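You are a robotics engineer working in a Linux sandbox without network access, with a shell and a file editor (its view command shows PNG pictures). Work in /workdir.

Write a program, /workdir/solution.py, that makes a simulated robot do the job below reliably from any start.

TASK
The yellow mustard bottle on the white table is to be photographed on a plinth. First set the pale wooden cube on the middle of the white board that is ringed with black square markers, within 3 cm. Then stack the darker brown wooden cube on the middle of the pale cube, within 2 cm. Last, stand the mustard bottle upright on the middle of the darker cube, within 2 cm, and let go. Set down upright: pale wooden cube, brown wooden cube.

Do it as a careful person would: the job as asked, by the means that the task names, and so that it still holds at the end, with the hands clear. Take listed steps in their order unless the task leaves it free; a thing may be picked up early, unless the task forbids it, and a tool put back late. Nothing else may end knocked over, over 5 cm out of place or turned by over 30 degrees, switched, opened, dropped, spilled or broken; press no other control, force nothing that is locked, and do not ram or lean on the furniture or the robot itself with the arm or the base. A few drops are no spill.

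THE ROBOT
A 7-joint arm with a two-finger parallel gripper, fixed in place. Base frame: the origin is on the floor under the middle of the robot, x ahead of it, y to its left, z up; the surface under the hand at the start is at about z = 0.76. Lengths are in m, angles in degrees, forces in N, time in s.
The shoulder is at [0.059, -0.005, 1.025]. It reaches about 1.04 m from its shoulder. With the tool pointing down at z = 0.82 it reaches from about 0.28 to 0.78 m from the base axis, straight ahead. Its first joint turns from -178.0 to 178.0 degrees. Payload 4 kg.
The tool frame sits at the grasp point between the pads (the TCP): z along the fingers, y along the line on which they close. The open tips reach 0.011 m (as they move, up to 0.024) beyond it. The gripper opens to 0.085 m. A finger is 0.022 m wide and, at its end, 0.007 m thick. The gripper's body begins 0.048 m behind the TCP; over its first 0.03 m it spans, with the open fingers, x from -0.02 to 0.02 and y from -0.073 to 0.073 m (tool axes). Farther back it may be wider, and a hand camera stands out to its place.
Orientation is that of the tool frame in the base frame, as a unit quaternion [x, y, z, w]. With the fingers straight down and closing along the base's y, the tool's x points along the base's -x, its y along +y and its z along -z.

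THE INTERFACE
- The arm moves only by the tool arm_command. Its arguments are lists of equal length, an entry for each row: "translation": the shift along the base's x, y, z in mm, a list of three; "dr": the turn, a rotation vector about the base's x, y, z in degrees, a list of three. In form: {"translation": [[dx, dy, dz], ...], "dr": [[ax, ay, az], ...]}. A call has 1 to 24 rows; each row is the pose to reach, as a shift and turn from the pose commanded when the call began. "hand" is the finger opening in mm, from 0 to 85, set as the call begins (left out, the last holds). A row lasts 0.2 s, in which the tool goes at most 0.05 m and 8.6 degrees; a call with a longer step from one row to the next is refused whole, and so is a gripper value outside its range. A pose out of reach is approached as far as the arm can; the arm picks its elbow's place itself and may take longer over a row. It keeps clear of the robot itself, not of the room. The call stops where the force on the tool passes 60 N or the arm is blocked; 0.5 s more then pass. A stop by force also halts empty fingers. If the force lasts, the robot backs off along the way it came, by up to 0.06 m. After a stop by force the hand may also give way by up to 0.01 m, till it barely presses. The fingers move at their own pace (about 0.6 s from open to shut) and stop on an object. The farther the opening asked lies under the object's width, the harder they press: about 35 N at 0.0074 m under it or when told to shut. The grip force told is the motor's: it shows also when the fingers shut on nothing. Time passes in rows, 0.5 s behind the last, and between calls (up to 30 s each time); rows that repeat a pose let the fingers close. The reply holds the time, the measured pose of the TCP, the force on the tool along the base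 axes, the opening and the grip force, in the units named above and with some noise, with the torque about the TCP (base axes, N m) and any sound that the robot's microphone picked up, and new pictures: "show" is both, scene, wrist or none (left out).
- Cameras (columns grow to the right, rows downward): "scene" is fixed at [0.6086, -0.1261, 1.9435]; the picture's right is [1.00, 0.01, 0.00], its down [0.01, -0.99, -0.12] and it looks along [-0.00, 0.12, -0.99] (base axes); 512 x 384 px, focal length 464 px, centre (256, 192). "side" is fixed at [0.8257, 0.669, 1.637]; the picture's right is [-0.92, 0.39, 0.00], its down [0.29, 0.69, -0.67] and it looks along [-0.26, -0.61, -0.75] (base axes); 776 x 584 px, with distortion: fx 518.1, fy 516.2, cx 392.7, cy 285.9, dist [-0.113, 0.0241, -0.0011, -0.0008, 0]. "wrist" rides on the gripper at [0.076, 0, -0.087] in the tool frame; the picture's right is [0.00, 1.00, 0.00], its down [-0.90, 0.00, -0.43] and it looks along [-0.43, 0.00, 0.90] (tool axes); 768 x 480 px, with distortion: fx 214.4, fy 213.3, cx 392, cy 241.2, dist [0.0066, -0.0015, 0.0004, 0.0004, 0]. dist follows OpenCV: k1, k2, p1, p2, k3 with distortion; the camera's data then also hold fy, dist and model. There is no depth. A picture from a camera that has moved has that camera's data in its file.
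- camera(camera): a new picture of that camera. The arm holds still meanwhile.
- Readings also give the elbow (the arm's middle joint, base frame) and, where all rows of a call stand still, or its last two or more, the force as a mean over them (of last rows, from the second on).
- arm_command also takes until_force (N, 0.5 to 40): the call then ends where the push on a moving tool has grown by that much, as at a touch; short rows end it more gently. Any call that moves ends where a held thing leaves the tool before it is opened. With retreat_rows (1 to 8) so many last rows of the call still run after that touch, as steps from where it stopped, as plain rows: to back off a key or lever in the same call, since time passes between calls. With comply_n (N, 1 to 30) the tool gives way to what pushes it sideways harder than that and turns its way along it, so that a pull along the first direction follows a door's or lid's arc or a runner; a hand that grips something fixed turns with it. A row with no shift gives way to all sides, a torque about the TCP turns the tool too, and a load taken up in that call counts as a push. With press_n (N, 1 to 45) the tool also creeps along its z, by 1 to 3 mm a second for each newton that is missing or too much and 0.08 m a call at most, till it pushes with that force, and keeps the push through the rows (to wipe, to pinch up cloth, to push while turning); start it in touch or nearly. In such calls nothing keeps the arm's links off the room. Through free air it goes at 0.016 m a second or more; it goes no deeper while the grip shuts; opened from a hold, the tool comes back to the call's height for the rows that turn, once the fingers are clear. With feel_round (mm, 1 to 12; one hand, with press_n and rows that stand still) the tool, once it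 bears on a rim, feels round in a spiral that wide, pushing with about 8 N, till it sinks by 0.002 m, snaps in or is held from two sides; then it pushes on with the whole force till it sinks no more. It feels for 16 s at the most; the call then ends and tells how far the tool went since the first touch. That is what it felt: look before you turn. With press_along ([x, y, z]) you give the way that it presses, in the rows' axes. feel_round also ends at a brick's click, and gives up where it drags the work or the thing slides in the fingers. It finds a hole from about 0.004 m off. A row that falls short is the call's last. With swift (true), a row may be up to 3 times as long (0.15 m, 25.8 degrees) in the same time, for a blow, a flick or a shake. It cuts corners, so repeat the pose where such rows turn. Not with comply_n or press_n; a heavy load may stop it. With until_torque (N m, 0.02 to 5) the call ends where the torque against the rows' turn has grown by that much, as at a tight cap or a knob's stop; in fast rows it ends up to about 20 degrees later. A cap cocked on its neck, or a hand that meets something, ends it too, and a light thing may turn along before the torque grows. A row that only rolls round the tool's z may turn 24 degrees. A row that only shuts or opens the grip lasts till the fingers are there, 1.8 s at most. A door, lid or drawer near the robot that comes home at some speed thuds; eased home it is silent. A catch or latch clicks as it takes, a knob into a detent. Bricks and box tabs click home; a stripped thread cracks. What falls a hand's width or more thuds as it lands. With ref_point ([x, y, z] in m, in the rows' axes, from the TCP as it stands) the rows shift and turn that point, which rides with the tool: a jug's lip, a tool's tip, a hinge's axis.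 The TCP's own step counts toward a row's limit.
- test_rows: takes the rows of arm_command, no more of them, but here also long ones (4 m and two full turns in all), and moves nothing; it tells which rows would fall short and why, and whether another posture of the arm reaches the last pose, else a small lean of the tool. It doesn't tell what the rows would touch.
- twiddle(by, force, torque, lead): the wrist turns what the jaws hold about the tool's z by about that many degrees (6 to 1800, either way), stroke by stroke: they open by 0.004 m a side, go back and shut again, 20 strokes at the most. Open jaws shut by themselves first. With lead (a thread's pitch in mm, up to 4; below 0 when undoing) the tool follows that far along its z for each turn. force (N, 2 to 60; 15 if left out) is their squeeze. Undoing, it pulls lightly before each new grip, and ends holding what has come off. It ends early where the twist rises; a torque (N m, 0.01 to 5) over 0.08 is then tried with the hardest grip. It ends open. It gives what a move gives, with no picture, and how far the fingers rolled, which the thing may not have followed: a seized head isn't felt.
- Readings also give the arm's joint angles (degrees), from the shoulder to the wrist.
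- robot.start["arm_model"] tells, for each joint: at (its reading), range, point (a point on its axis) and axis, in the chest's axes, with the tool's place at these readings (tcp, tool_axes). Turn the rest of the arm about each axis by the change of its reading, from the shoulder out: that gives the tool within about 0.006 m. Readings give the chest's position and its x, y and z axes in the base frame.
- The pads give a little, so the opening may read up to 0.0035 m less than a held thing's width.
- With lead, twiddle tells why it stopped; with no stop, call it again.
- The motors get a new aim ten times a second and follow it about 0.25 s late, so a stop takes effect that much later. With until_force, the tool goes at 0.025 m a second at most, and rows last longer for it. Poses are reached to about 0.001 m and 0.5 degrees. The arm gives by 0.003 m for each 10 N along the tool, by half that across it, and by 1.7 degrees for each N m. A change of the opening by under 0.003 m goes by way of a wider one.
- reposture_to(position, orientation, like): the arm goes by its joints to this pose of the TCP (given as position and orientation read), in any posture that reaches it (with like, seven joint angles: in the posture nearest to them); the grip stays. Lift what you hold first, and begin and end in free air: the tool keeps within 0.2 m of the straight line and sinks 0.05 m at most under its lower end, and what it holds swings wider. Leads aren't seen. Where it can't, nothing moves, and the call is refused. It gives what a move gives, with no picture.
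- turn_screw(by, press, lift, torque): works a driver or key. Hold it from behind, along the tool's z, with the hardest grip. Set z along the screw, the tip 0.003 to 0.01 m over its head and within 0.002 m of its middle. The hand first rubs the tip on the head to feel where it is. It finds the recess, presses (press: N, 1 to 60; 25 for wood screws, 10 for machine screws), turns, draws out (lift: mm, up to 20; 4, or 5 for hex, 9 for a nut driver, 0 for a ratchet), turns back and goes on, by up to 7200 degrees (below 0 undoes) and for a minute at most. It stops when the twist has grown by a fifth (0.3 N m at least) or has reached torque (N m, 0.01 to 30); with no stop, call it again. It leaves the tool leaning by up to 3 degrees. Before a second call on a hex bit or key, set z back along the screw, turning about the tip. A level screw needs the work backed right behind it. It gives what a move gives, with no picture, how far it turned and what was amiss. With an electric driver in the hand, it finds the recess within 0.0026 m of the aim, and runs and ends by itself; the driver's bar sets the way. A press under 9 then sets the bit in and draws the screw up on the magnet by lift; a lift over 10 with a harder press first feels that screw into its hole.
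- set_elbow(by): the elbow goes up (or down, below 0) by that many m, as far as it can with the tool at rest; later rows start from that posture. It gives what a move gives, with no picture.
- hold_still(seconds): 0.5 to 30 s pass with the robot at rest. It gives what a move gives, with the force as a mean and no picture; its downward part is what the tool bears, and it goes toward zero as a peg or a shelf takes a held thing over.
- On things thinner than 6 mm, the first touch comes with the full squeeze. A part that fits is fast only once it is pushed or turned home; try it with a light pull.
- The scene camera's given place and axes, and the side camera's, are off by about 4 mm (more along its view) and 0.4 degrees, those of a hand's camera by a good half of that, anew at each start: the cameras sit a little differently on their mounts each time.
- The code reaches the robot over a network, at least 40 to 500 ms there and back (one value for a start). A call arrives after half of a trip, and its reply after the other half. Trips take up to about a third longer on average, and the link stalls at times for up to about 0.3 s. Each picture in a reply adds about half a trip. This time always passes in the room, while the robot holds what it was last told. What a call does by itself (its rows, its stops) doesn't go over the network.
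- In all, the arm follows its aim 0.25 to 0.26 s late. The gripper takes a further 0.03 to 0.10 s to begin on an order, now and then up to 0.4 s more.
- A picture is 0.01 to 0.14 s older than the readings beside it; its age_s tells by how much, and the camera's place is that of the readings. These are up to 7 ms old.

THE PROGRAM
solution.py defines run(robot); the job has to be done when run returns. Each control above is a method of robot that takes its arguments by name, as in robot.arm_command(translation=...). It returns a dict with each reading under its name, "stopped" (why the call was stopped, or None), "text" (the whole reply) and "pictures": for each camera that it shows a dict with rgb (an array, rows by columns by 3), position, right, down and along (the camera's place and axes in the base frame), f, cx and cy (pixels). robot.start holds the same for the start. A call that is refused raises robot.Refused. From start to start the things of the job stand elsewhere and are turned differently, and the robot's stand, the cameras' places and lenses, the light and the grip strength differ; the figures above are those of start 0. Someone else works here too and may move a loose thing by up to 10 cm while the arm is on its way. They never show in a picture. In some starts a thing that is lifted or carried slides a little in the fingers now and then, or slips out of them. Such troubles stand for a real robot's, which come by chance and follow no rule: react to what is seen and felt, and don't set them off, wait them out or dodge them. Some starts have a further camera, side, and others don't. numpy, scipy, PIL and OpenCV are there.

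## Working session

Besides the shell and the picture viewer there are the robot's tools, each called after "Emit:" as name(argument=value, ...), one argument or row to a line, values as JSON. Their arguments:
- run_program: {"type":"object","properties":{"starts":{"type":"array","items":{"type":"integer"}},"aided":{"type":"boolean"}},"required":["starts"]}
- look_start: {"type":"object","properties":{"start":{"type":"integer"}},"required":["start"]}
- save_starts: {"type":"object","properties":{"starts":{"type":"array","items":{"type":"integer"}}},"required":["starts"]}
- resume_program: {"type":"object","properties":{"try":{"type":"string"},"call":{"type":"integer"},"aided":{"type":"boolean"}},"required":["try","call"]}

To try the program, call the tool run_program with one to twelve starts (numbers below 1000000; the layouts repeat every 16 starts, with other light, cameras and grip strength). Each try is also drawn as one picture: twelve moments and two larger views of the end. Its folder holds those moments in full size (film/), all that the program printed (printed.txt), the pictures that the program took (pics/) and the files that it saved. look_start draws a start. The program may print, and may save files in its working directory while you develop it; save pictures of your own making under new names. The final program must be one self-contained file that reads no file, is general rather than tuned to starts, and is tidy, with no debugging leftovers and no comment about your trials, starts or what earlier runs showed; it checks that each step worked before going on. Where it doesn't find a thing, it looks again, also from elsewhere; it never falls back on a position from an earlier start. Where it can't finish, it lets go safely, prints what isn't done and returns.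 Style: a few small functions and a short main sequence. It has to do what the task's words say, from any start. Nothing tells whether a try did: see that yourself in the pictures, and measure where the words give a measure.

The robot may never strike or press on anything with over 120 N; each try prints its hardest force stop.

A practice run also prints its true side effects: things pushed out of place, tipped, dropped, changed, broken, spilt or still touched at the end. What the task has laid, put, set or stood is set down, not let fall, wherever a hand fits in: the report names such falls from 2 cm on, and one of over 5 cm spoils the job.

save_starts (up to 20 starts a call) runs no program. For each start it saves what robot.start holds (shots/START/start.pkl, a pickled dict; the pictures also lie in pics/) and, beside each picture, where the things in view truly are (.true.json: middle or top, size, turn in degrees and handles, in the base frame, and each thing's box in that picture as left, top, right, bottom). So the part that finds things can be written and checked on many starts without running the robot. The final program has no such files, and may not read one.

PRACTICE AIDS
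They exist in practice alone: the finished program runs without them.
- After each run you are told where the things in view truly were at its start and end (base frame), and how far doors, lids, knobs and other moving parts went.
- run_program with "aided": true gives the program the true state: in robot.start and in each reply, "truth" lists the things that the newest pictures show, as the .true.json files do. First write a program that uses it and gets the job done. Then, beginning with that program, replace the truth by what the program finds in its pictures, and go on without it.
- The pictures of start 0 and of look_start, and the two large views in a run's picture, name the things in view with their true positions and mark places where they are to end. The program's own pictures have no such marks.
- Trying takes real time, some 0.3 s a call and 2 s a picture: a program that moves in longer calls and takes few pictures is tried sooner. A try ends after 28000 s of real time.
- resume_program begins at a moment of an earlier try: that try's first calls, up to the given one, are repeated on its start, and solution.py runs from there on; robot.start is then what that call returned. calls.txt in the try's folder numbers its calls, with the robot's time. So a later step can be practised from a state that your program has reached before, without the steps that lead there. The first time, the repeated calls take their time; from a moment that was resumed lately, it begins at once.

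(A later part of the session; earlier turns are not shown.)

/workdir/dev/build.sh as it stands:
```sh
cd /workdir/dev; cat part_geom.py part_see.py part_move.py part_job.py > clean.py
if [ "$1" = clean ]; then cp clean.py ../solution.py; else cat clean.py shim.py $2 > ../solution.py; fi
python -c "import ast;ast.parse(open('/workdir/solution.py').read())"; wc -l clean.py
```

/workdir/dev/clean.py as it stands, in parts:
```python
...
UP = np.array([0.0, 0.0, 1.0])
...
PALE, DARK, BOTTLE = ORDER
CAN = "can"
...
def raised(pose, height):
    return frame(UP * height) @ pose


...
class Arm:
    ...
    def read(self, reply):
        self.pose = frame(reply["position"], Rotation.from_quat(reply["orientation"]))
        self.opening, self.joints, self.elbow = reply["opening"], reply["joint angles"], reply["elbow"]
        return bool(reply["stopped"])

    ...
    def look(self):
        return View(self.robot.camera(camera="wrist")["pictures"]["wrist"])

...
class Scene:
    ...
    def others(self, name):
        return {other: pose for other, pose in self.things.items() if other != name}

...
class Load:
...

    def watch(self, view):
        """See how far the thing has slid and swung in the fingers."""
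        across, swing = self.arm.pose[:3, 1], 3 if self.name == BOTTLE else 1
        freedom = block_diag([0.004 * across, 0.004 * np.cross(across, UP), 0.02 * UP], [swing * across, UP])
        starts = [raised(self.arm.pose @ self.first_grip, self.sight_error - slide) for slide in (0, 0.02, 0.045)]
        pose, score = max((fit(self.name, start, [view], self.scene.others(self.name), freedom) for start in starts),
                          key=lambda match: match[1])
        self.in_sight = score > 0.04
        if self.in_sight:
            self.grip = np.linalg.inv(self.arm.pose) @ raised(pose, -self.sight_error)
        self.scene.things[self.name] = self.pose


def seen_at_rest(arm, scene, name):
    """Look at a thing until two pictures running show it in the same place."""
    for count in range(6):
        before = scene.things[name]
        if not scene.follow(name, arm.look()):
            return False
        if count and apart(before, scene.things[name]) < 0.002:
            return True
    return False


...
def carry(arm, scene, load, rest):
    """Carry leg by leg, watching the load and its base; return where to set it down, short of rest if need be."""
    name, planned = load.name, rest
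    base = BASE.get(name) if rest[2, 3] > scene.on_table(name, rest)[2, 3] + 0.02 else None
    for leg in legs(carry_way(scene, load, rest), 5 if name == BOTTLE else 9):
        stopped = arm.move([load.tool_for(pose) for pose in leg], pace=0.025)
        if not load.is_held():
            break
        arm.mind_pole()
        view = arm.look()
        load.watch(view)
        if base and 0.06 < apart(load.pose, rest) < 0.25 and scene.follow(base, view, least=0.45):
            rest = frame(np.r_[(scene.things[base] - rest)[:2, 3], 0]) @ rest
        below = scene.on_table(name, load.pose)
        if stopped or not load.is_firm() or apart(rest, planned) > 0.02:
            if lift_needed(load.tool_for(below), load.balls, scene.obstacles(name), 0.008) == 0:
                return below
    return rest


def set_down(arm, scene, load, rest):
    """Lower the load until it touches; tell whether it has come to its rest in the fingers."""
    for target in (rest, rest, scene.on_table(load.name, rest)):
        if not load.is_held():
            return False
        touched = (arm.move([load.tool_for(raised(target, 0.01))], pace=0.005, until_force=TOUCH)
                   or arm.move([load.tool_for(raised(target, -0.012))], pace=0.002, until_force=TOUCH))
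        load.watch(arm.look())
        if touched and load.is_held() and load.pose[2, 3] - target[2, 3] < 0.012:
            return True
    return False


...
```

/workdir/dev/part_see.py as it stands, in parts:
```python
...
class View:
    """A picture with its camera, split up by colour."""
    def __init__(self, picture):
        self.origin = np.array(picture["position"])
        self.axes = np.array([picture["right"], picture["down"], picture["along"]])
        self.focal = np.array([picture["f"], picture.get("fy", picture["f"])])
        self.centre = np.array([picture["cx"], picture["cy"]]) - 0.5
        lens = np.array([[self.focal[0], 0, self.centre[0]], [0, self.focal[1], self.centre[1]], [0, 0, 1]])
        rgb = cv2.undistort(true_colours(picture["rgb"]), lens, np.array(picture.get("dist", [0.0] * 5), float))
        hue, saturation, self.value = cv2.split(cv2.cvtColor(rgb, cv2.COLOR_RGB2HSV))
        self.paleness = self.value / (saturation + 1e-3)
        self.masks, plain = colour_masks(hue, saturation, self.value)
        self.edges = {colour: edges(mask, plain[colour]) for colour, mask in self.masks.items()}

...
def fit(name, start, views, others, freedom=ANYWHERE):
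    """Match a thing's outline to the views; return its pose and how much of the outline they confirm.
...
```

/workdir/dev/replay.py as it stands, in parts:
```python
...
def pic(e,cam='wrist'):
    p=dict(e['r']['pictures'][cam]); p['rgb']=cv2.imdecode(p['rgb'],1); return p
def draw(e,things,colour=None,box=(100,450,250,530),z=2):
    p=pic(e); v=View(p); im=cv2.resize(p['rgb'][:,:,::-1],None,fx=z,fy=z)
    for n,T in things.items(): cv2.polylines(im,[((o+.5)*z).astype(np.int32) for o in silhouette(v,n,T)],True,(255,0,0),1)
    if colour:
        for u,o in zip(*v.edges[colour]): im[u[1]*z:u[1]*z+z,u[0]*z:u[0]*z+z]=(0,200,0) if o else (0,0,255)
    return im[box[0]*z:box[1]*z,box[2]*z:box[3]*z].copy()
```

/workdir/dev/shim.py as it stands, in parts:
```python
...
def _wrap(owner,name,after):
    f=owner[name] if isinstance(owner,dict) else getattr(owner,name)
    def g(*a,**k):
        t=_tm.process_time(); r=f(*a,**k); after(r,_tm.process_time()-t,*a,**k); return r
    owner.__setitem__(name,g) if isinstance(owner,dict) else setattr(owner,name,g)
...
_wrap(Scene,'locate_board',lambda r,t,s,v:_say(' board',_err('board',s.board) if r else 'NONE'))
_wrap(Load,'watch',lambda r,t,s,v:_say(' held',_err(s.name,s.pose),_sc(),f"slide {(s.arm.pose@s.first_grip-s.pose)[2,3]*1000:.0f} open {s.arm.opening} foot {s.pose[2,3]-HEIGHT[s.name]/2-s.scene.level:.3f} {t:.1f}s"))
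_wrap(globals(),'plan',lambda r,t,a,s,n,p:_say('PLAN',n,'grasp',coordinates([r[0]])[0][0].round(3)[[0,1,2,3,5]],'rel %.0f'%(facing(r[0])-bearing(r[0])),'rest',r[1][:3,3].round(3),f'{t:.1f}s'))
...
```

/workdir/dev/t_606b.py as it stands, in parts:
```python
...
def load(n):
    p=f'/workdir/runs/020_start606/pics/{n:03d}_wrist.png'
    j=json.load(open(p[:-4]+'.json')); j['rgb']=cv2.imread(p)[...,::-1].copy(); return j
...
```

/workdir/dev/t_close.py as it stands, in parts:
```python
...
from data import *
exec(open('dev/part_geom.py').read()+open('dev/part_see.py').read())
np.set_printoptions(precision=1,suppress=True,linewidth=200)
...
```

```bash
cd /workdir && python3 - <<'E'
p='dev/part_job.py'; s=open(p).read()
old=s[s.index("    def watch(self, view):"):s.index("def seen_at_rest")]
new='''    def watch(self):
        """See how far the thing has slid and swung in the fingers; return the view, its height set right."""
        view = self.arm.look()
        view.origin -= UP * self.sight_error
        across, swing = self.arm.pose[:3, 1], 3 if self.name == BOTTLE else 1
        freedom = block_diag([0.004 * across, 0.004 * np.cross(across, UP), 0.02 * UP], [swing * across, UP])
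        starts = [raised(self.arm.pose @ self.first_grip, -slide) for slide in (0, 0.02, 0.045)]
        pose, score = max((fit(self.name, start, [view], self.scene.others(self.name), freedom) for start in starts),
                          key=lambda match: match[1])
        self.in_sight = score > 0.04
        if self.in_sight:
            self.grip = np.linalg.inv(self.arm.pose) @ pose
        self.scene.things[self.name] = self.pose
        return view


'''
s=s.replace(old,new)
s=s.replace("        view = arm.look()\n        load.watch(view)\n","        view = load.watch()\n")
s=s.replace("        load.watch(arm.look())\n","        load.watch()\n")
open(p,'w').write(s)
p='dev/part_see.py'; s=open(p).read()
s=s.replace('self.origin = np.array(picture["position"])','self.origin = np.array(picture["position"], float)')
open(p,'w').write(s)
p='dev/shim.py'; s=open(p).read()
s=s.replace("_wrap(Load,'watch',lambda r,t,s,v:","_wrap(Load,'watch',lambda r,t,s:")
open(p,'w').write(s)
E
sh dev/build.sh && diff dev/final_v2.py dev/clean.py
```

```text
869 clean.py
159c159
<         self.origin = np.array(picture["position"])
---
>         self.origin = np.array(picture["position"], float)
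735,736c735,738
<     def watch(self, view):
<         """See how far the thing has slid and swung in the fingers."""
---
>     def watch(self):
>         """See how far the thing has slid and swung in the fingers; return the view, its height set right."""
>         view = self.arm.look()
>         view.origin -= UP * self.sight_error
739c741
<         starts = [raised(self.arm.pose @ self.first_grip, self.sight_error - slide) for slide in (0, 0.02, 0.045)]
---
>         starts = [raised(self.arm.pose @ self.first_grip, -slide) for slide in (0, 0.02, 0.045)]
744c746
<             self.grip = np.linalg.inv(self.arm.pose) @ raised(pose, -self.sight_error)
---
>             self.grip = np.linalg.inv(self.arm.pose) @ pose
745a748
>         return view
805,806c808
<         view = arm.look()
<         load.watch(view)
---
>         view = load.watch()
823c825
<         load.watch(arm.look())
---
>         load.watch()
```

Emit:
run_program(
  starts=[606,602,604,605],
  aided=true,
)

```text
start 606: the program ran to its end; ended at 193 s after 119 calls; force stops 0; side effects: none; picture: runs/021_start606/film.png
truly, at the start (base frame, m): pale wooden cube middle [0.278, 0.097, 0.792], turned 115.0 degrees; marker board top [0.847, -0.011, 0.763], turned -2.0 degrees; dark wooden cube middle [0.516, -0.054, 0.79], turned -147.0 degrees; mustard bottle middle [0.694, 0.081, 0.843], turned 0.0 degrees; soup can middle [0.483, 0.3, 0.811], turned 0.0 degrees
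truly, at the end (base frame, m): pale wooden cube middle [0.849, -0.012, 0.795], turned -1.0 degrees; marker board top [0.847, -0.011, 0.763], turned -2.0 degrees; dark wooden cube middle [0.851, -0.012, 0.857], turned 179.0 degrees; mustard bottle middle [0.858, -0.013, 0.967], turned -2.0 degrees; nozzle cap middle [0.858, -0.013, 1.056], turned -2.0 degrees; soup can middle [0.483, 0.3, 0.811], turned 0.0 degrees
The bottle stands on the two cubes in the middle of the board.

start 602: the program ran to its end; ended at 338 s after 192 calls; force stops 0; side effects: none; picture: runs/021_start602/film.png
truly, at the start (base frame, m): pale wooden cube middle [0.265, 0.269, 0.792], turned -133.0 degrees; marker board top [0.664, 0.474, 0.763], turned 43.0 degrees; dark wooden cube middle [0.582, -0.012, 0.79], turned -44.0 degrees; mustard bottle middle [0.51, 0.75, 0.843], turned 45.0 degrees; marker board middle [0.664, 0.474, 0.761], turned 43.0 degrees; soup can middle [0.186, 0.436, 0.811], turned 45.0 degrees
truly, at the end (base frame, m): pale wooden cube middle [0.665, 0.474, 0.795], turned 128.0 degrees; marker board top [0.664, 0.474, 0.763], turned 43.0 degrees; dark wooden cube middle [0.664, 0.477, 0.857], turned 38.0 degrees; mustard bottle middle [0.665, 0.476, 0.967], turned 38.0 degrees; nozzle cap middle [0.665, 0.476, 1.056], turned 38.0 degrees; soup can middle [0.186, 0.436, 0.811], turned 45.0 degrees
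truly, parts that move: scale power button slides from 0 (shut) to 2 (open) mm: -0 at the start, -0 to -0 on the way, -0 at the end; kitchen scale tare button slides from 0 (shut) to 2 (open) mm: -0 at the start, -0 to -0 on the way, -0 at the end
The pale cube slipped out of the fingers.
The bottle stands on the two cubes in the middle of the board.

start 604: the program ran to its end; ended at 196 s after 117 calls; force stops 0; side effects: none; picture: runs/021_start604/film.png
truly, at the start (base frame, m): pale wooden cube middle [0.464, 0.236, 0.792], turned 66.0 degrees; marker board top [0.707, 0.431, 0.763], turned 43.0 degrees; dark wooden cube middle [0.602, 0.067, 0.79], turned 75.0 degrees; mustard bottle middle [0.367, 0.496, 0.843], turned 45.0 degrees; nozzle cap middle [0.367, 0.496, 0.932], turned 45.0 degrees
truly, at the end (base frame, m): pale wooden cube middle [0.708, 0.43, 0.795], turned 34.0 degrees; marker board top [0.707, 0.431, 0.763], turned 43.0 degrees; dark wooden cube middle [0.709, 0.433, 0.857], turned 124.0 degrees; mustard bottle middle [0.708, 0.434, 0.967], turned 34.0 degrees; nozzle cap middle [0.708, 0.434, 1.056], turned 34.0 degrees; soup can middle [0.228, 0.394, 0.811], turned 45.0 degrees
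The bottle stands on the two cubes in the middle of the board.

start 605: the program ran to its end; ended at 223 s after 128 calls; force stops 0; side effects: none; picture: runs/021_start605/film.png
truly, at the start (base frame, m): pale wooden cube middle [0.311, 0.537, 0.792], turned 58.0 degrees; marker board top [0.675, 0.588, 0.763], turned 43.0 degrees; dark wooden cube middle [0.506, 0.194, 0.79], turned -133.0 degrees; mustard bottle middle [0.416, 0.732, 0.843], turned 45.0 degrees
truly, at the end (base frame, m): pale wooden cube middle [0.677, 0.592, 0.795], turned -46.0 degrees; marker board top [0.675, 0.588, 0.763], turned 43.0 degrees; dark wooden cube middle [0.679, 0.593, 0.857], turned -136.0 degrees; mustard bottle middle [0.68, 0.593, 0.967], turned 41.0 degrees; nozzle cap middle [0.68, 0.593, 1.056], turned 41.0 degrees; soup can middle [0.197, 0.55, 0.811], turned 45.0 degrees
The bottle stands on the two cubes in the middle of the board.
```

```bash
cd /workdir && sh dev/build.sh clean && cp solution.py dev/final_v3.py && grep -c "truth\|open(\|pickle" solution.py; awk 'length>120' solution.py | wc -l; md5sum solution.py
```

```text
869 clean.py
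0
0
fa982af7735ca93fd56a26ac2f379607  solution.py
```

Emit:
run_program(
  starts=[612,613,614,615,616,617,618,619,620,621,622,623],
  aided=false,
)

```text
start 612: the program ran to its end; ended at 227 s after 130 calls; force stops 0; side effects: none; picture: runs/022_start612/film.png
truly, at the start (base frame, m): pale wooden cube middle [0.31, -0.027, 0.792], turned 16.0 degrees; marker board top [0.83, -0.111, 0.763], turned -2.0 degrees; dark wooden cube middle [0.339, -0.167, 0.79], turned 128.0 degrees; mustard bottle middle [0.688, 0.213, 0.843], turned 0.0 degrees; soup can middle [0.466, 0.2, 0.811], turned 0.0 degrees; nozzle cap middle [0.688, 0.213, 0.932], turned 0.0 degrees
truly, at the end (base frame, m): pale wooden cube middle [0.834, -0.111, 0.795], turned -98.0 degrees; marker board top [0.83, -0.111, 0.763], turned -2.0 degrees; dark wooden cube middle [0.838, -0.112, 0.857], turned 82.0 degrees; mustard bottle middle [0.838, -0.116, 0.967], turned -5.0 degrees; nozzle cap middle [0.838, -0.116, 1.056], turned -5.0 degrees; soup can middle [0.466, 0.2, 0.811], turned 0.0 degrees
The bottle stands on the two cubes in the middle of the board.

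start 613: the program ran to its end; ended at 258 s after 152 calls; force stops 0; side effects: none; picture: runs/022_start613/film.png
truly, at the start (base frame, m): pale wooden cube middle [0.351, 0.072, 0.792], turned -156.0 degrees; marker board top [0.755, -0.099, 0.763], turned -2.0 degrees; dark wooden cube middle [0.448, -0.016, 0.79], turned -57.0 degrees; mustard bottle middle [0.721, 0.082, 0.843], turned 0.0 degrees; nozzle cap middle [0.721, 0.082, 0.932], turned 0.0 degrees; marker board middle [0.755, -0.099, 0.761], turned -2.0 degrees; soup can middle [0.39, 0.212, 0.811], turned 0.0 degrees
truly, at the end (base frame, m): pale wooden cube middle [0.753, -0.099, 0.795], turned 82.0 degrees; marker board top [0.755, -0.099, 0.763], turned -2.0 degrees; dark wooden cube middle [0.754, -0.099, 0.857], turned -9.0 degrees; mustard bottle middle [0.754, -0.099, 0.967], turned -11.0 degrees; nozzle cap middle [0.754, -0.099, 1.056], turned -11.0 degrees; marker board middle [0.755, -0.099, 0.761], turned -2.0 degrees; soup can middle [0.39, 0.212, 0.811], turned 0.0 degrees
The pale cube slipped out of the fingers.
The bottle stands on the two cubes in the middle of the board.

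start 614: the program ran to its end; ended at 357 s after 205 calls; force stops 0; side effects: none; picture: runs/022_start614/film.png
truly, at the start (base frame, m): pale wooden cube middle [0.429, 0.048, 0.792], turned 32.0 degrees; marker board top [0.834, -0.111, 0.763], turned -2.0 degrees; dark wooden cube middle [0.497, -0.467, 0.79], turned -141.0 degrees; mustard bottle middle [0.612, 0.277, 0.84], turned 0.0 degrees
truly, at the end (base frame, m): pale wooden cube middle [0.836, -0.112, 0.795], turned 82.0 degrees; marker board top [0.834, -0.111, 0.763], turned -2.0 degrees; dark wooden cube middle [0.838, -0.109, 0.857], turned -98.0 degrees; mustard bottle middle [0.843, -0.117, 0.967], turned -12.0 degrees; nozzle cap middle [0.843, -0.117, 1.056], turned -12.0 degrees; soup can middle [0.47, 0.2, 0.811], turned 0.0 degrees
truly, parts that move: scale power button slides from 0 (shut) to 2 (open) mm: -0 at the start, -0 to -0 on the way, -0 at the end
The bottle was not where I reached for it.
The bottle stands on the two cubes in the middle of the board.

start 615: the program ran to its end; ended at 342 s after 209 calls; force stops 0; side effects: none; picture: runs/022_start615/film.png
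truly, at the start (base frame, m): pale wooden cube middle [0.25, 0.25, 0.792], turned -100.0 degrees; marker board top [0.61, 0.528, 0.763], turned 43.0 degrees; dark wooden cube middle [0.5, 0.085, 0.79], turned 117.0 degrees; mustard bottle middle [0.515, 0.631, 0.843], turned 45.0 degrees
truly, at the end (base frame, m): pale wooden cube middle [0.609, 0.529, 0.795], turned -46.0 degrees; marker board top [0.61, 0.528, 0.763], turned 43.0 degrees; dark wooden cube middle [0.609, 0.533, 0.857], turned -136.0 degrees; mustard bottle middle [0.612, 0.535, 0.967], turned 48.0 degrees; nozzle cap middle [0.612, 0.535, 1.056], turned 48.0 degrees; soup can middle [0.132, 0.491, 0.811], turned 45.0 degrees
The dark cube slipped out of the fingers.
The dark cube slipped out of the fingers.
The dark cube slipped out of the fingers.
The bottle stands on the two cubes in the middle of the board.

start 616: the program ran to its end; ended at 250 s after 137 calls; force stops 0; side effects: none; picture: runs/022_start616/film.png
truly, at the start (base frame, m): pale wooden cube middle [0.073, 0.639, 0.792], turned 171.0 degrees; marker board top [0.443, 0.696, 0.763], turned 43.0 degrees; dark wooden cube middle [0.373, 0.222, 0.79], turned -21.0 degrees; mustard bottle middle [0.301, 0.754, 0.843], turned 45.0 degrees
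truly, at the end (base frame, m): pale wooden cube middle [0.444, 0.696, 0.795], turned 61.0 degrees; marker board top [0.443, 0.696, 0.763], turned 43.0 degrees; dark wooden cube middle [0.444, 0.697, 0.857], turned 61.0 degrees; mustard bottle middle [0.444, 0.699, 0.967], turned 61.0 degrees; nozzle cap middle [0.444, 0.699, 1.056], turned 61.0 degrees
The bottle stands on the two cubes in the middle of the board.

start 617: the program ran to its end; ended at 309 s after 188 calls; force stops 0; side effects: none; picture: runs/022_start617/film.png
truly, at the start (base frame, m): pale wooden cube middle [0.246, 0.395, 0.792], turned -88.0 degrees; marker board top [0.554, 0.584, 0.763], turned 43.0 degrees; dark wooden cube middle [0.297, 0.222, 0.79], turned -175.0 degrees; mustard bottle middle [0.483, 0.728, 0.843], turned 45.0 degrees; soup can middle [0.076, 0.547, 0.811], turned 45.0 degrees; nozzle cap middle [0.483, 0.728, 0.932], turned 45.0 degrees
truly, at the end (base frame, m): pale wooden cube middle [0.554, 0.587, 0.795], turned -130.0 degrees; marker board top [0.554, 0.584, 0.763], turned 43.0 degrees; dark wooden cube middle [0.553, 0.59, 0.857], turned -40.0 degrees; mustard bottle middle [0.554, 0.594, 0.967], turned 51.0 degrees; nozzle cap middle [0.554, 0.594, 1.056], turned 51.0 degrees
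The pale cube slipped out of the fingers.
The bottle slipped out of the fingers.
The bottle stands on the two cubes in the middle of the board.

start 618: the program ran to its end; ended at 206 s after 130 calls; force stops 0; side effects: none; picture: runs/022_start618/film.png
truly, at the start (base frame, m): pale wooden cube middle [0.265, 0.269, 0.792], turned -133.0 degrees; marker board top [0.664, 0.474, 0.763], turned 43.0 degrees; dark wooden cube middle [0.582, -0.012, 0.79], turned -44.0 degrees; mustard bottle middle [0.51, 0.75, 0.843], turned 45.0 degrees; soup can middle [0.186, 0.436, 0.811], turned 45.0 degrees
truly, at the end (base frame, m): pale wooden cube middle [0.664, 0.474, 0.795], turned 128.0 degrees; marker board top [0.664, 0.474, 0.763], turned 43.0 degrees; dark wooden cube middle [0.665, 0.474, 0.857], turned -52.0 degrees; mustard bottle middle [0.666, 0.471, 0.967], turned 38.0 degrees; nozzle cap middle [0.666, 0.471, 1.056], turned 38.0 degrees; soup can middle [0.186, 0.436, 0.811], turned 45.0 degrees
truly, parts that move: scale power button slides from 0 (shut) to 2 (open) mm: -0 at the start, -0 to -0 on the way, -0 at the end; kitchen scale tare button slides from 0 (shut) to 2 (open) mm: -0 at the start, -0 to -0 on the way, -0 at the end
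The bottle stands on the two cubes in the middle of the board.

start 619: the program ran to its end; ended at 258 s after 175 calls; force stops 0; side effects: none; picture: runs/022_start619/film.png
truly, at the start (base frame, m): pale wooden cube middle [0.043, 0.569, 0.792], turned -160.0 degrees; marker board top [0.41, 0.728, 0.763], turned 43.0 degrees; dark wooden cube middle [0.47, 0.254, 0.79], turned -153.0 degrees; mustard bottle middle [0.269, 0.725, 0.843], turned 45.0 degrees
truly, at the end (base frame, m): pale wooden cube middle [0.413, 0.728, 0.795], turned 169.0 degrees; marker board top [0.41, 0.728, 0.763], turned 43.0 degrees; dark wooden cube middle [0.414, 0.73, 0.857], turned -116.0 degrees; mustard bottle middle [0.418, 0.73, 0.967], turned 65.0 degrees; nozzle cap middle [0.418, 0.73, 1.056], turned 65.0 degrees
The pale cube was not where I reached for it.
The bottle stands on the two cubes in the middle of the board.

start 620: the program ran to its end; ended at 190 s after 117 calls; force stops 0; side effects: none; picture: runs/022_start620/film.png
truly, at the start (base frame, m): pale wooden cube middle [0.464, 0.236, 0.792], turned 66.0 degrees; marker board top [0.707, 0.431, 0.763], turned 43.0 degrees; dark wooden cube middle [0.602, 0.067, 0.79], turned 75.0 degrees; mustard bottle middle [0.367, 0.496, 0.843], turned 45.0 degrees
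truly, at the end (base frame, m): pale wooden cube middle [0.709, 0.432, 0.795], turned 34.0 degrees; marker board top [0.707, 0.431, 0.763], turned 43.0 degrees; dark wooden cube middle [0.711, 0.434, 0.857], turned 124.0 degrees; mustard bottle middle [0.713, 0.434, 0.967], turned 34.0 degrees; nozzle cap middle [0.713, 0.434, 1.056], turned 34.0 degrees; soup can middle [0.228, 0.394, 0.811], turned 45.0 degrees
The bottle stands on the two cubes in the middle of the board.

start 621: the program ran to its end; ended at 242 s after 133 calls; force stops 0; side effects: none; picture: runs/022_start621/film.png
truly, at the start (base frame, m): pale wooden cube middle [0.311, 0.537, 0.792], turned 58.0 degrees; marker board top [0.675, 0.588, 0.763], turned 43.0 degrees; dark wooden cube middle [0.506, 0.194, 0.79], turned -133.0 degrees; mustard bottle middle [0.416, 0.732, 0.843], turned 45.0 degrees; soup can middle [0.197, 0.55, 0.811], turned 45.0 degrees
truly, at the end (base frame, m): pale wooden cube middle [0.676, 0.591, 0.795], turned -46.0 degrees; marker board top [0.675, 0.588, 0.763], turned 43.0 degrees; dark wooden cube middle [0.677, 0.594, 0.857], turned -136.0 degrees; mustard bottle middle [0.677, 0.592, 0.967], turned 44.0 degrees; nozzle cap middle [0.677, 0.592, 1.056], turned 44.0 degrees; soup can middle [0.197, 0.55, 0.811], turned 45.0 degrees
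The bottle stands on the two cubes in the middle of the board.

start 622: the program ran to its end; ended at 219 s after 117 calls; force stops 0; side effects: none; picture: runs/022_start622/film.png
truly, at the start (base frame, m): pale wooden cube middle [0.278, 0.097, 0.792], turned 115.0 degrees; marker board top [0.847, -0.011, 0.763], turned -2.0 degrees; dark wooden cube middle [0.516, -0.054, 0.79], turned -147.0 degrees; mustard bottle middle [0.694, 0.081, 0.843], turned 0.0 degrees
truly, at the end (base frame, m): pale wooden cube middle [0.85, -0.01, 0.795], turned 180.0 degrees; marker board top [0.847, -0.011, 0.763], turned -2.0 degrees; dark wooden cube middle [0.852, -0.01, 0.857], turned 179.0 degrees; mustard bottle middle [0.85, -0.011, 0.967], turned 0.0 degrees; nozzle cap middle [0.85, -0.011, 1.056], turned 0.0 degrees; soup can middle [0.483, 0.3, 0.811], turned 0.0 degrees
The bottle stands on the two cubes in the middle of the board.

start 623: the program ran to its end; ended at 202 s after 126 calls; force stops 0; side effects: none; picture: runs/022_start623/film.png
truly, at the start (base frame, m): pale wooden cube middle [0.366, 0.261, 0.792], turned -145.0 degrees; marker board top [0.518, 0.62, 0.763], turned 43.0 degrees; dark wooden cube middle [0.505, 0.16, 0.79], turned 180.0 degrees; mustard bottle middle [0.318, 0.561, 0.843], turned 45.0 degrees; nozzle cap middle [0.318, 0.561, 0.932], turned 45.0 degrees; marker board middle [0.518, 0.62, 0.761], turned 43.0 degrees
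truly, at the end (base frame, m): pale wooden cube middle [0.519, 0.62, 0.795], turned 144.0 degrees; marker board top [0.518, 0.62, 0.763], turned 43.0 degrees; dark wooden cube middle [0.521, 0.622, 0.857], turned -126.0 degrees; mustard bottle middle [0.525, 0.623, 0.967], turned 54.0 degrees; nozzle cap middle [0.525, 0.623, 1.056], turned 54.0 degrees
The bottle stands on the two cubes in the middle of the board.
```

View /workdir/runs/022_start614/film.png

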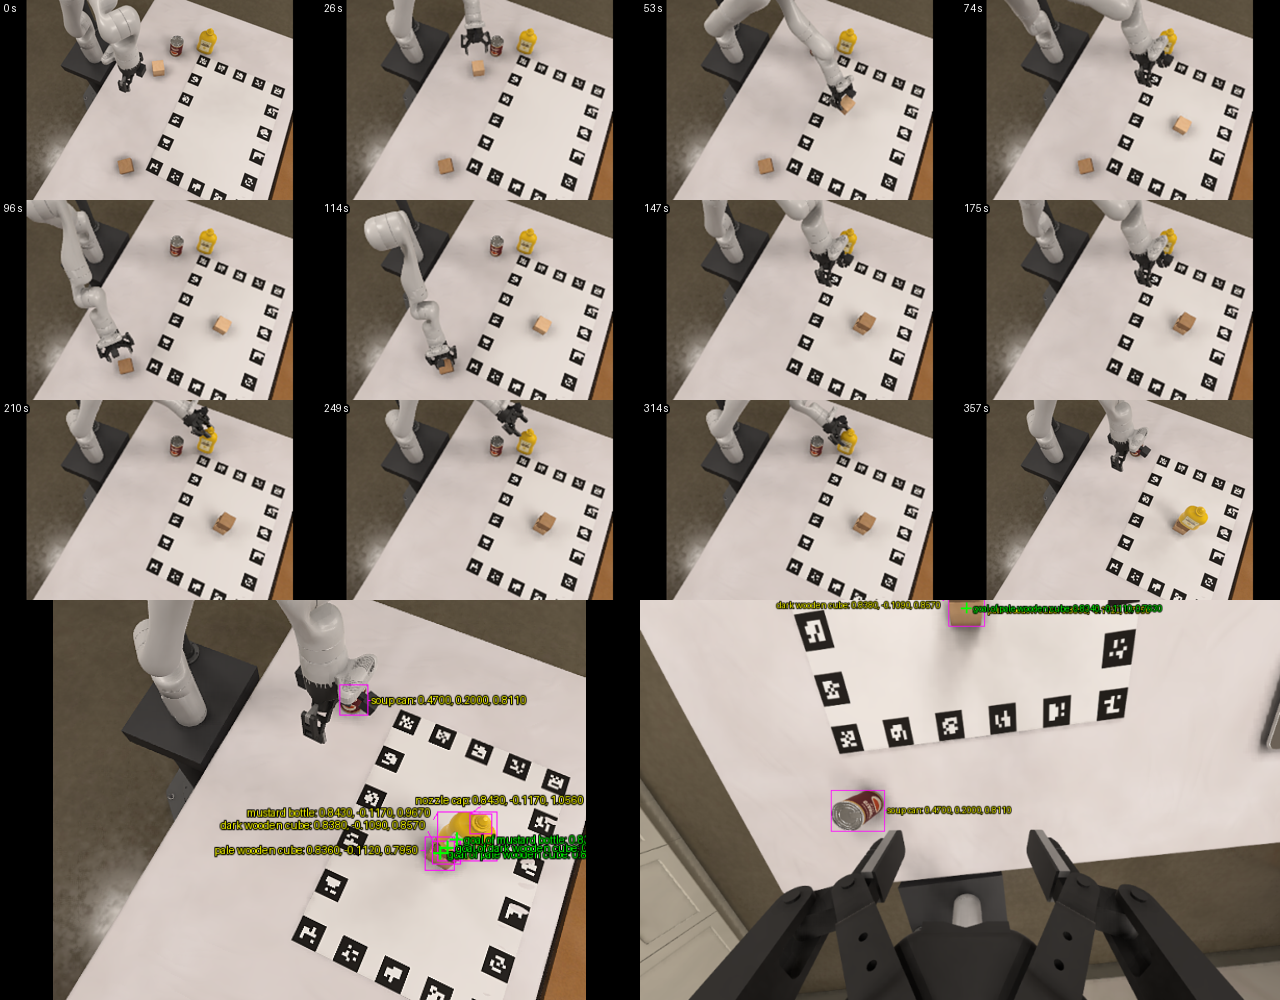

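View /workdir/runs/022_start617/film.png

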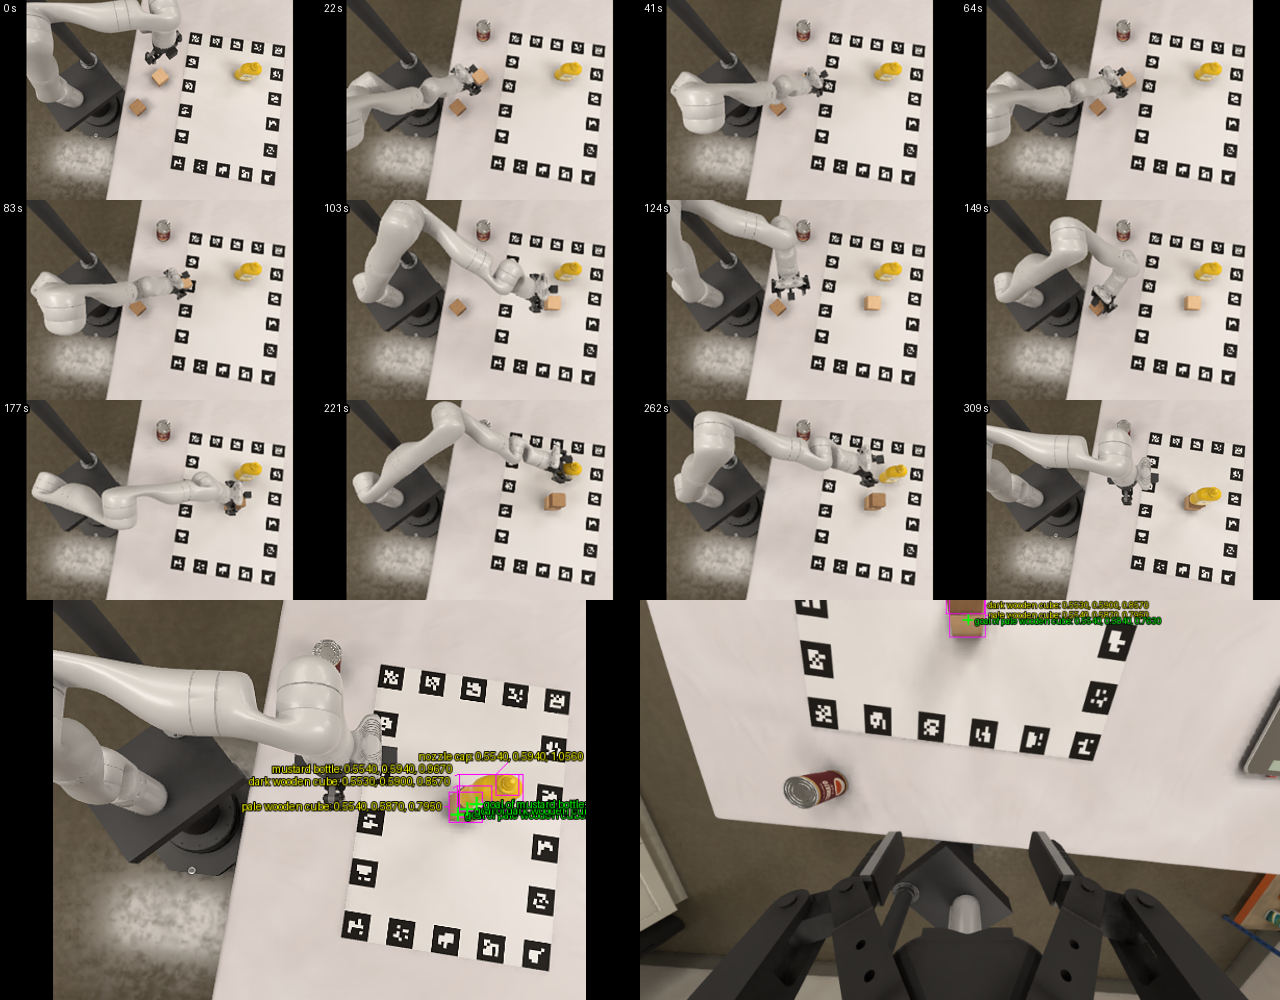

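```bash
cd /workdir && sed -n '85,185p' runs/022_start614/calls.txt | awk '{printf "%s:%s:%s  ", $1,$2,substr($4,1,4)}'; sh dev/build.sh
```

```text
85:149.5:arm_  86:151.1:arm_  87:151.3:came  88:157.7:test  89:159.7:arm_  90:161.3:arm_  91:163.1:arm_  92:165.1:arm_  93:166.3:set_  94:166.6:came  95:169.4:arm_  96:171.4:arm_  97:173.3:arm_  98:175.1:arm_  99:175.3:came  100:177.3:arm_  101:178.8:arm_  102:179.0:came  103:180.4:test  104:182.3:arm_  105:184.0:arm_  106:185.8:arm_  107:188.3:arm_  108:188.5:came  109:190.0:came  110:192.0:test  111:193.9:arm_  112:197.0:arm_  113:197.2:came  114:200.6:arm_  115:200.8:came  116:204.6:arm_  117:204.7:came  118:207.3:arm_  119:210.2:arm_  120:210.4:came  121:212.9:arm_  122:214.7:arm_  123:214.9:came  124:217.7:arm_  125:220.6:arm_  126:222.6:arm_  127:224.6:arm_  128:226.3:arm_  129:228.0:arm_  130:228.2:came  131:230.2:arm_  132:231.7:arm_  133:231.9:came  134:234.4:test  135:236.3:arm_  136:238.1:arm_  137:240.0:arm_  138:241.8:arm_  139:242.0:came  140:243.2:came  141:244.5:test  142:245.6:arm_  143:248.7:arm_  144:248.9:came  145:252.4:arm_  146:252.6:came  147:256.4:arm_  148:256.6:came  149:259.1:arm_  150:261.7:arm_  151:261.9:came  152:264.6:arm_  153:266.3:arm_  154:266.5:came  155:269.4:arm_  156:272.3:arm_  157:274.4:arm_  158:276.3:arm_  159:278.1:arm_  160:279.8:arm_  161:280.0:came  162:282.3:arm_  163:283.8:arm_  164:284.0:came  165:290.2:test  166:292.1:arm_  167:293.9:arm_  168:295.6:arm_  169:298.1:arm_  170:298.3:came  171:299.7:came  172:301.4:test  173:302.6:arm_  174:306.5:arm_  175:306.7:came  176:310.1:arm_  177:310.3:came  178:314.0:arm_  179:314.2:came  180:316.8:arm_  181:319.0:arm_  182:319.2:came  183:321.4:arm_  184:321.6:came  185:324.3:arm_  869 clean.py
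```

Emit:
run_program(
  starts=[614],
  aided=true,
)

```text
start 614: the program ran to its end; ended at 414 s after 225 calls; force stops 0; side effects: none; picture: runs/023_start614/film.png
truly, at the start (base frame, m): pale wooden cube middle [0.429, 0.048, 0.792], turned 32.0 degrees; marker board top [0.834, -0.111, 0.763], turned -2.0 degrees; dark wooden cube middle [0.497, -0.467, 0.79], turned -141.0 degrees; mustard bottle middle [0.612, 0.277, 0.84], turned 0.0 degrees
truly, at the end (base frame, m): pale wooden cube middle [0.836, -0.111, 0.795], turned 82.0 degrees; marker board top [0.834, -0.111, 0.763], turned -2.0 degrees; dark wooden cube middle [0.839, -0.111, 0.857], turned -98.0 degrees; mustard bottle middle [0.84, -0.113, 0.967], turned -12.0 degrees; nozzle cap middle [0.84, -0.113, 1.056], turned -12.0 degrees; soup can middle [0.47, 0.2, 0.811], turned 0.0 degrees
truly, parts that move: scale power button slides from 0 (shut) to 2 (open) mm: -0 at the start, -0 to -0 on the way, -0 at the end
The pale cube was not where I reached for it.
The dark cube slipped out of the fingers.
The dark cube slipped out of the fingers.
The bottle was not where I reached for it.
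The bottle stands on the two cubes in the middle of the board.
```

```bash
cd /workdir && cp dev/final_v3.py solution.py; grep -v "set_elbow\|locate can\|board board\|under\|WAY" runs/023_start614/dev.txt | cut -c1-150 | head -24; echo ...; grep -v "set_elbow\|locate can\|board board\|under\|WAY" runs/023_start614/dev.txt | cut -c1-150 | tail -42
```

```text
[1 10s]    reposture_to [2.8, 13.9, 37.5, 85.0, -8.5, 83.9, -145.2] -> [3.0, 16.8, 10.4, 79.4, -4.6, 56.2, 3.5] clock: 10.0 | position: [0.6382, -0.04
[6 15s]  locate bottle err [-1. -0.  1.] yaw 2 tilt 0/0 score 0.60/20 3.1s
[6 15s]  locate dark cube err [2. 2. 1.] yaw 10 tilt 0/0 score 0.75/48 2.3s
[6 15s]  locate pale cube err [0. 1. 1.] yaw -0 tilt 0/0 score 0.69/4 0.2s
[6 15s] SURVEY {'pale cube': (False, 436), 'dark cube': (False, 518), 'bottle': (False, 750)} [3.4, 14.3, 10.2, 76.7, -2.7, 81.6, 2.4]
[7 15s] PLAN pale cube grasp [  0.425   0.056   0.805 -58.004  35.   ] rel -67 rest [ 0.836 -0.11   0.794] 0.8s
[11 28s]  locate pale cube err [-0.  2.  1.] yaw -0 tilt 0/0 score 0.84/1 0.0s
[12 28s]  locate pale cube err [0. 2. 1.] yaw -0 tilt 0/0 score 0.86/1 0.0s
[13 28s] PLAN pale cube grasp [  0.425   0.056   0.805 -58.113  35.   ] rel -67 rest [ 0.836 -0.11   0.794] 0.8s
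[16 35s] APPROACH pale cube False [-0.07]
[18 40s] PICK pale cube False score -0.07/1 0.0849 [51.4, 19.0, 6.3, 118.8, 38.5, 57.6, -129.1] None
[26 50s]  locate bottle err [-1. -1.  1.] yaw 1 tilt 0/0 score 0.64/45 6.1s
[26 50s]  locate dark cube err [2. 2. 1.] yaw 9 tilt 0/0 score 0.50/55 2.7s
[26 50s]  locate pale cube err [1. 1. 1.] yaw 2 tilt 0/0 score 0.49/28 1.4s
[26 50s] SURVEY {'pale cube': (False, 506), 'dark cube': (False, 553), 'bottle': (False, 749)} [-2.8, 14.0, 7.5, 76.8, -2.2, 81.5, 2.3]
[27 50s] PLAN pale cube grasp [  0.358   0.078   0.805 -55.932  35.   ] rel -71 rest [ 0.836 -0.109  0.794] 0.8s
[32 70s]  locate pale cube err [1. 2. 1.] yaw 0 tilt 0/0 score 0.92/1 0.0s
[33 70s]  locate pale cube err [1. 2. 1.] yaw 0 tilt 0/0 score 0.92/1 0.0s
[34 70s] PLAN pale cube grasp [  0.358   0.079   0.805 -57.839  35.   ] rel -73 rest [ 0.836 -0.109  0.794] 0.8s
[41 83s] APPROACH pale cube True [0.96 0.92 0.66]
[42 85s] PICK pale cube True score 0.96/3 0.0599 [46.7, 35.9, -2.4, 133.0, 61.4, 40.9, -164.3] -0.0039
[44 88s]  held pale cube err [ 0.  1. -0.] yaw 0 tilt 0/0 score 0.54/3 slide 2 open 0.0599 foot 0.053 0.7s
[46 91s]  held pale cube err [-0.  1.  0.] yaw -0 tilt 0/0 score 0.52/3 slide 1 open 0.0599 foot 0.056 0.7s
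[48 94s]  held pale cube err [ 0.  1. -0.] yaw 0 tilt 0/0 score 0.54/3 slide 1 open 0.0599 foot 0.055 0.7s
...
[138 257s] PLAN dark cube grasp [  0.538  -0.402   0.803 -50.275  35.   ] rel -10 rest [ 0.837 -0.11   0.855] 0.7s
[145 270s] APPROACH dark cube True [0.67 0.64 0.48]
[146 272s] PICK dark cube True score 0.67/3 0.058 [-31.0, 43.9, 8.0, 106.0, -38.6, -4.7, 24.4] -0.0031
[148 274s]  held dark cube err [ 0.  2. -0.] yaw -0 tilt 0/2 score 0.39/3 slide -0 open 0.058 foot 0.055 0.6s
[150 277s]  held dark cube err [-0.  1. -0.] yaw -1 tilt 0/2 score 0.41/3 slide 0 open 0.058 foot 0.054 0.6s
[152 280s]  held dark cube err [-1.  1. -2.] yaw -1 tilt 0/2 score 0.52/3 slide 1 open 0.058 foot 0.055 0.8s
[154 284s]  held dark cube err [-1.  1. -1.] yaw -0 tilt 0/2 score 0.48/3 slide 2 open 0.058 foot 0.097 0.9s
[154 284s]  locate pale cube err [ 1.  1. -2.] yaw 0 tilt 0/0 score 0.59/25 1.1s
[156 288s]  held dark cube err [-1.  0. -2.] yaw -1 tilt 0/2 score 0.77/3 slide 1 open 0.058 foot 0.119 0.6s
[158 295s]    stop: stopped in row 11: the force on the tool changed by as much as was ask [1.2, -0.6, 0.5] 0.058
[159 295s]  held dark cube err [-1.  0. -1.] yaw -0 tilt 0/2 score 1.18/3 slide 1 open 0.058 foot 0.065 0.8s
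[159 295s] SET dark cube True [ 0.837 -0.11   0.855] [1.3, 52.6, 19.6, 69.3, -31.9, 27.7, 22.4]
[168 310s]  locate bottle err [-1. -1.  1.] yaw 0 tilt 0/0 score 0.60/41 6.7s
[168 310s]  locate dark cube err [-2.  3. -2.] yaw 0 tilt 0/0 score 0.72/1 0.0s
[168 310s] SURVEY {'pale cube': (True, 3), 'dark cube': (True, 2), 'bottle': (False, 446)} [15.3, 15.0, 32.6, 77.7, -9.5, 81.8, 8.4]
[169 320s]    reposture_to [15.3, 15.0, 32.6, 77.7, -9.5, 81.8, 8.4] -> [-7.8, 13.8, 0.8, 77.3, -0.7, 80.7, 0.4] clock: 320.1 | position: [0.5148, -0.
[170 320s] PLAN bottle grasp [ 0.604  0.276  0.87   0.33  60.   ] rel -27 rest [ 0.837 -0.108  0.965] 0.1s
[175 328s]  locate bottle err [-3.  0.  1.] yaw 2 tilt 0/0 score 0.26/5 0.4s
[176 328s]  locate bottle NONE score 0.25/5 0.4s
[184 342s]  locate bottle err [-1. -1.  1.] yaw 1 tilt 0/0 score 0.67/1 0.1s
[184 342s]  locate dark cube err [-0.  3. -2.] yaw -0 tilt 0/0 score 0.71/1 0.0s
[184 342s] SURVEY {'pale cube': (True, 3), 'dark cube': (True, 2), 'bottle': (False, 447)} [-14.0, 14.5, -8.1, 76.5, 2.4, 81.1, -1.9]
[185 342s] PLAN bottle grasp [ 0.604  0.276  0.87   0.659 60.   ] rel -26 rest [ 0.839 -0.108  0.965] 0.1s
[190 351s]  locate bottle err [-3. -0.  1.] yaw 2 tilt 0/0 score 0.25/9 0.8s
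[191 351s]  locate bottle err [-3. -0.  1.] yaw 2 tilt 0/0 score 0.27/9 0.8s
[192 351s] PLAN bottle grasp [ 0.602  0.277  0.87   2.047 60.   ] rel -25 rest [ 0.839 -0.108  0.965] 0.1s
[199 368s] APPROACH bottle True [0.25 0.21 0.43]
[200 370s] PICK bottle True score 0.43/3 0.0549 [43.9, 44.2, -0.3, 119.0, 129.0, 48.5, -164.9] -0.0033
[202 373s]  held bottle err [-2.  0.  2.] yaw 2 tilt 0/0 score 0.26/3 slide -0 open 0.0549 foot 0.054 0.9s
[204 375s]  held bottle err [-1.  1.  2.] yaw 2 tilt 0/0 score 0.24/3 slide -1 open 0.0549 foot 0.055 0.9s
[206 378s]  held bottle err [-0.  1.  0.] yaw 2 tilt 0/0 score 0.36/3 slide 1 open 0.0549 foot 0.055 0.9s
[208 381s]  held bottle err [-1.  0.  1.] yaw 2 tilt 1/0 score 0.32/3 slide 0 open 0.0549 foot 0.056 0.9s
[210 384s]  held bottle err [-0.  1.  0.] yaw 2 tilt 0/1 score 0.40/3 slide 1 open 0.0549 foot 0.054 0.8s
[210 384s]  locate dark cube err [ 5. -5. -2.] yaw 1 tilt 0/0 score 0.95/1 0.0s
[212 388s]  held bottle err [-2.  1.  1.] yaw 2 tilt 1/1 score 0.38/3 slide 1 open 0.0549 foot 0.139 0.9s
[212 388s]  locate dark cube err [ 2.  0. -2.] yaw 1 tilt 0/0 score 0.87/1 0.0s
[214 392s]  held bottle err [1. 2. 2.] yaw 4 tilt 2/3 score 0.32/3 slide 4 open 0.0543 foot 0.174 0.9s
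[216 400s]    stop: stopped in row 8: the force on the tool changed by as much as was aske [-0.1, 0.0, -1.3] 0.0543
[217 400s]  held bottle err [-0.  2.  1.] yaw 4 tilt 1/1 score 0.33/3 slide 6 open 0.0543 foot 0.126 0.9s
[217 400s] SET bottle True [ 0.841 -0.111  0.965] [-16.6, 40.0, -13.3, 88.1, 141.9, 8.8, -136.2]
[225 414s]  locate bottle err [ 1.  2. -2.] yaw -0 tilt 0/0 score 0.52/33 2.7s
[225 414s] SURVEY {'pale cube': (True, 3), 'dark cube': (True, 3), 'bottle': (True, 1)} [40.3, 26.1, 79.1, 78.6, 150.5, -88.4, -153.3]
```

```bash
cd /workdir && cat > dev/t_614.py <<'E'
import sys
sys.path.insert(0,'/workdir/dev')
from replay import *
E=load('023_start614')
ims=[]
for c in (175,195,197):
    e=E[c]; T=e['truth']; v=View(pic(e)); oth={n:p for n,p in T.items() if n!=BOTTLE}
    p,s=fit(BOTTLE,T[BOTTLE],[v],oth); print(c,s,(p-T[BOTTLE])[:3,3], fit(BOTTLE,T[BOTTLE],[v],{})[1])
    ims.append(np.vstack([draw(e,{},None,box=(130,400,300,480),z=2),draw(e,{BOTTLE:p,CAN:T[CAN]},'yellow',box=(130,400,300,480),z=2)]))
cv2.imwrite('/workdir/dev/m614.png',np.hstack(ims))
E
python3 dev/t_614.py
```

```text
175 0.303903167389025 [-0.00152783  0.00011073 -0.00056861] 0.303903167389025
195 0.2663386697155116 [-0.00225517  0.00033607 -0.00028291] 0.2663386697155116
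197 0.21623630215494588 [-0.00251596  0.00013616 -0.00038403] 0.21623630215494588
```

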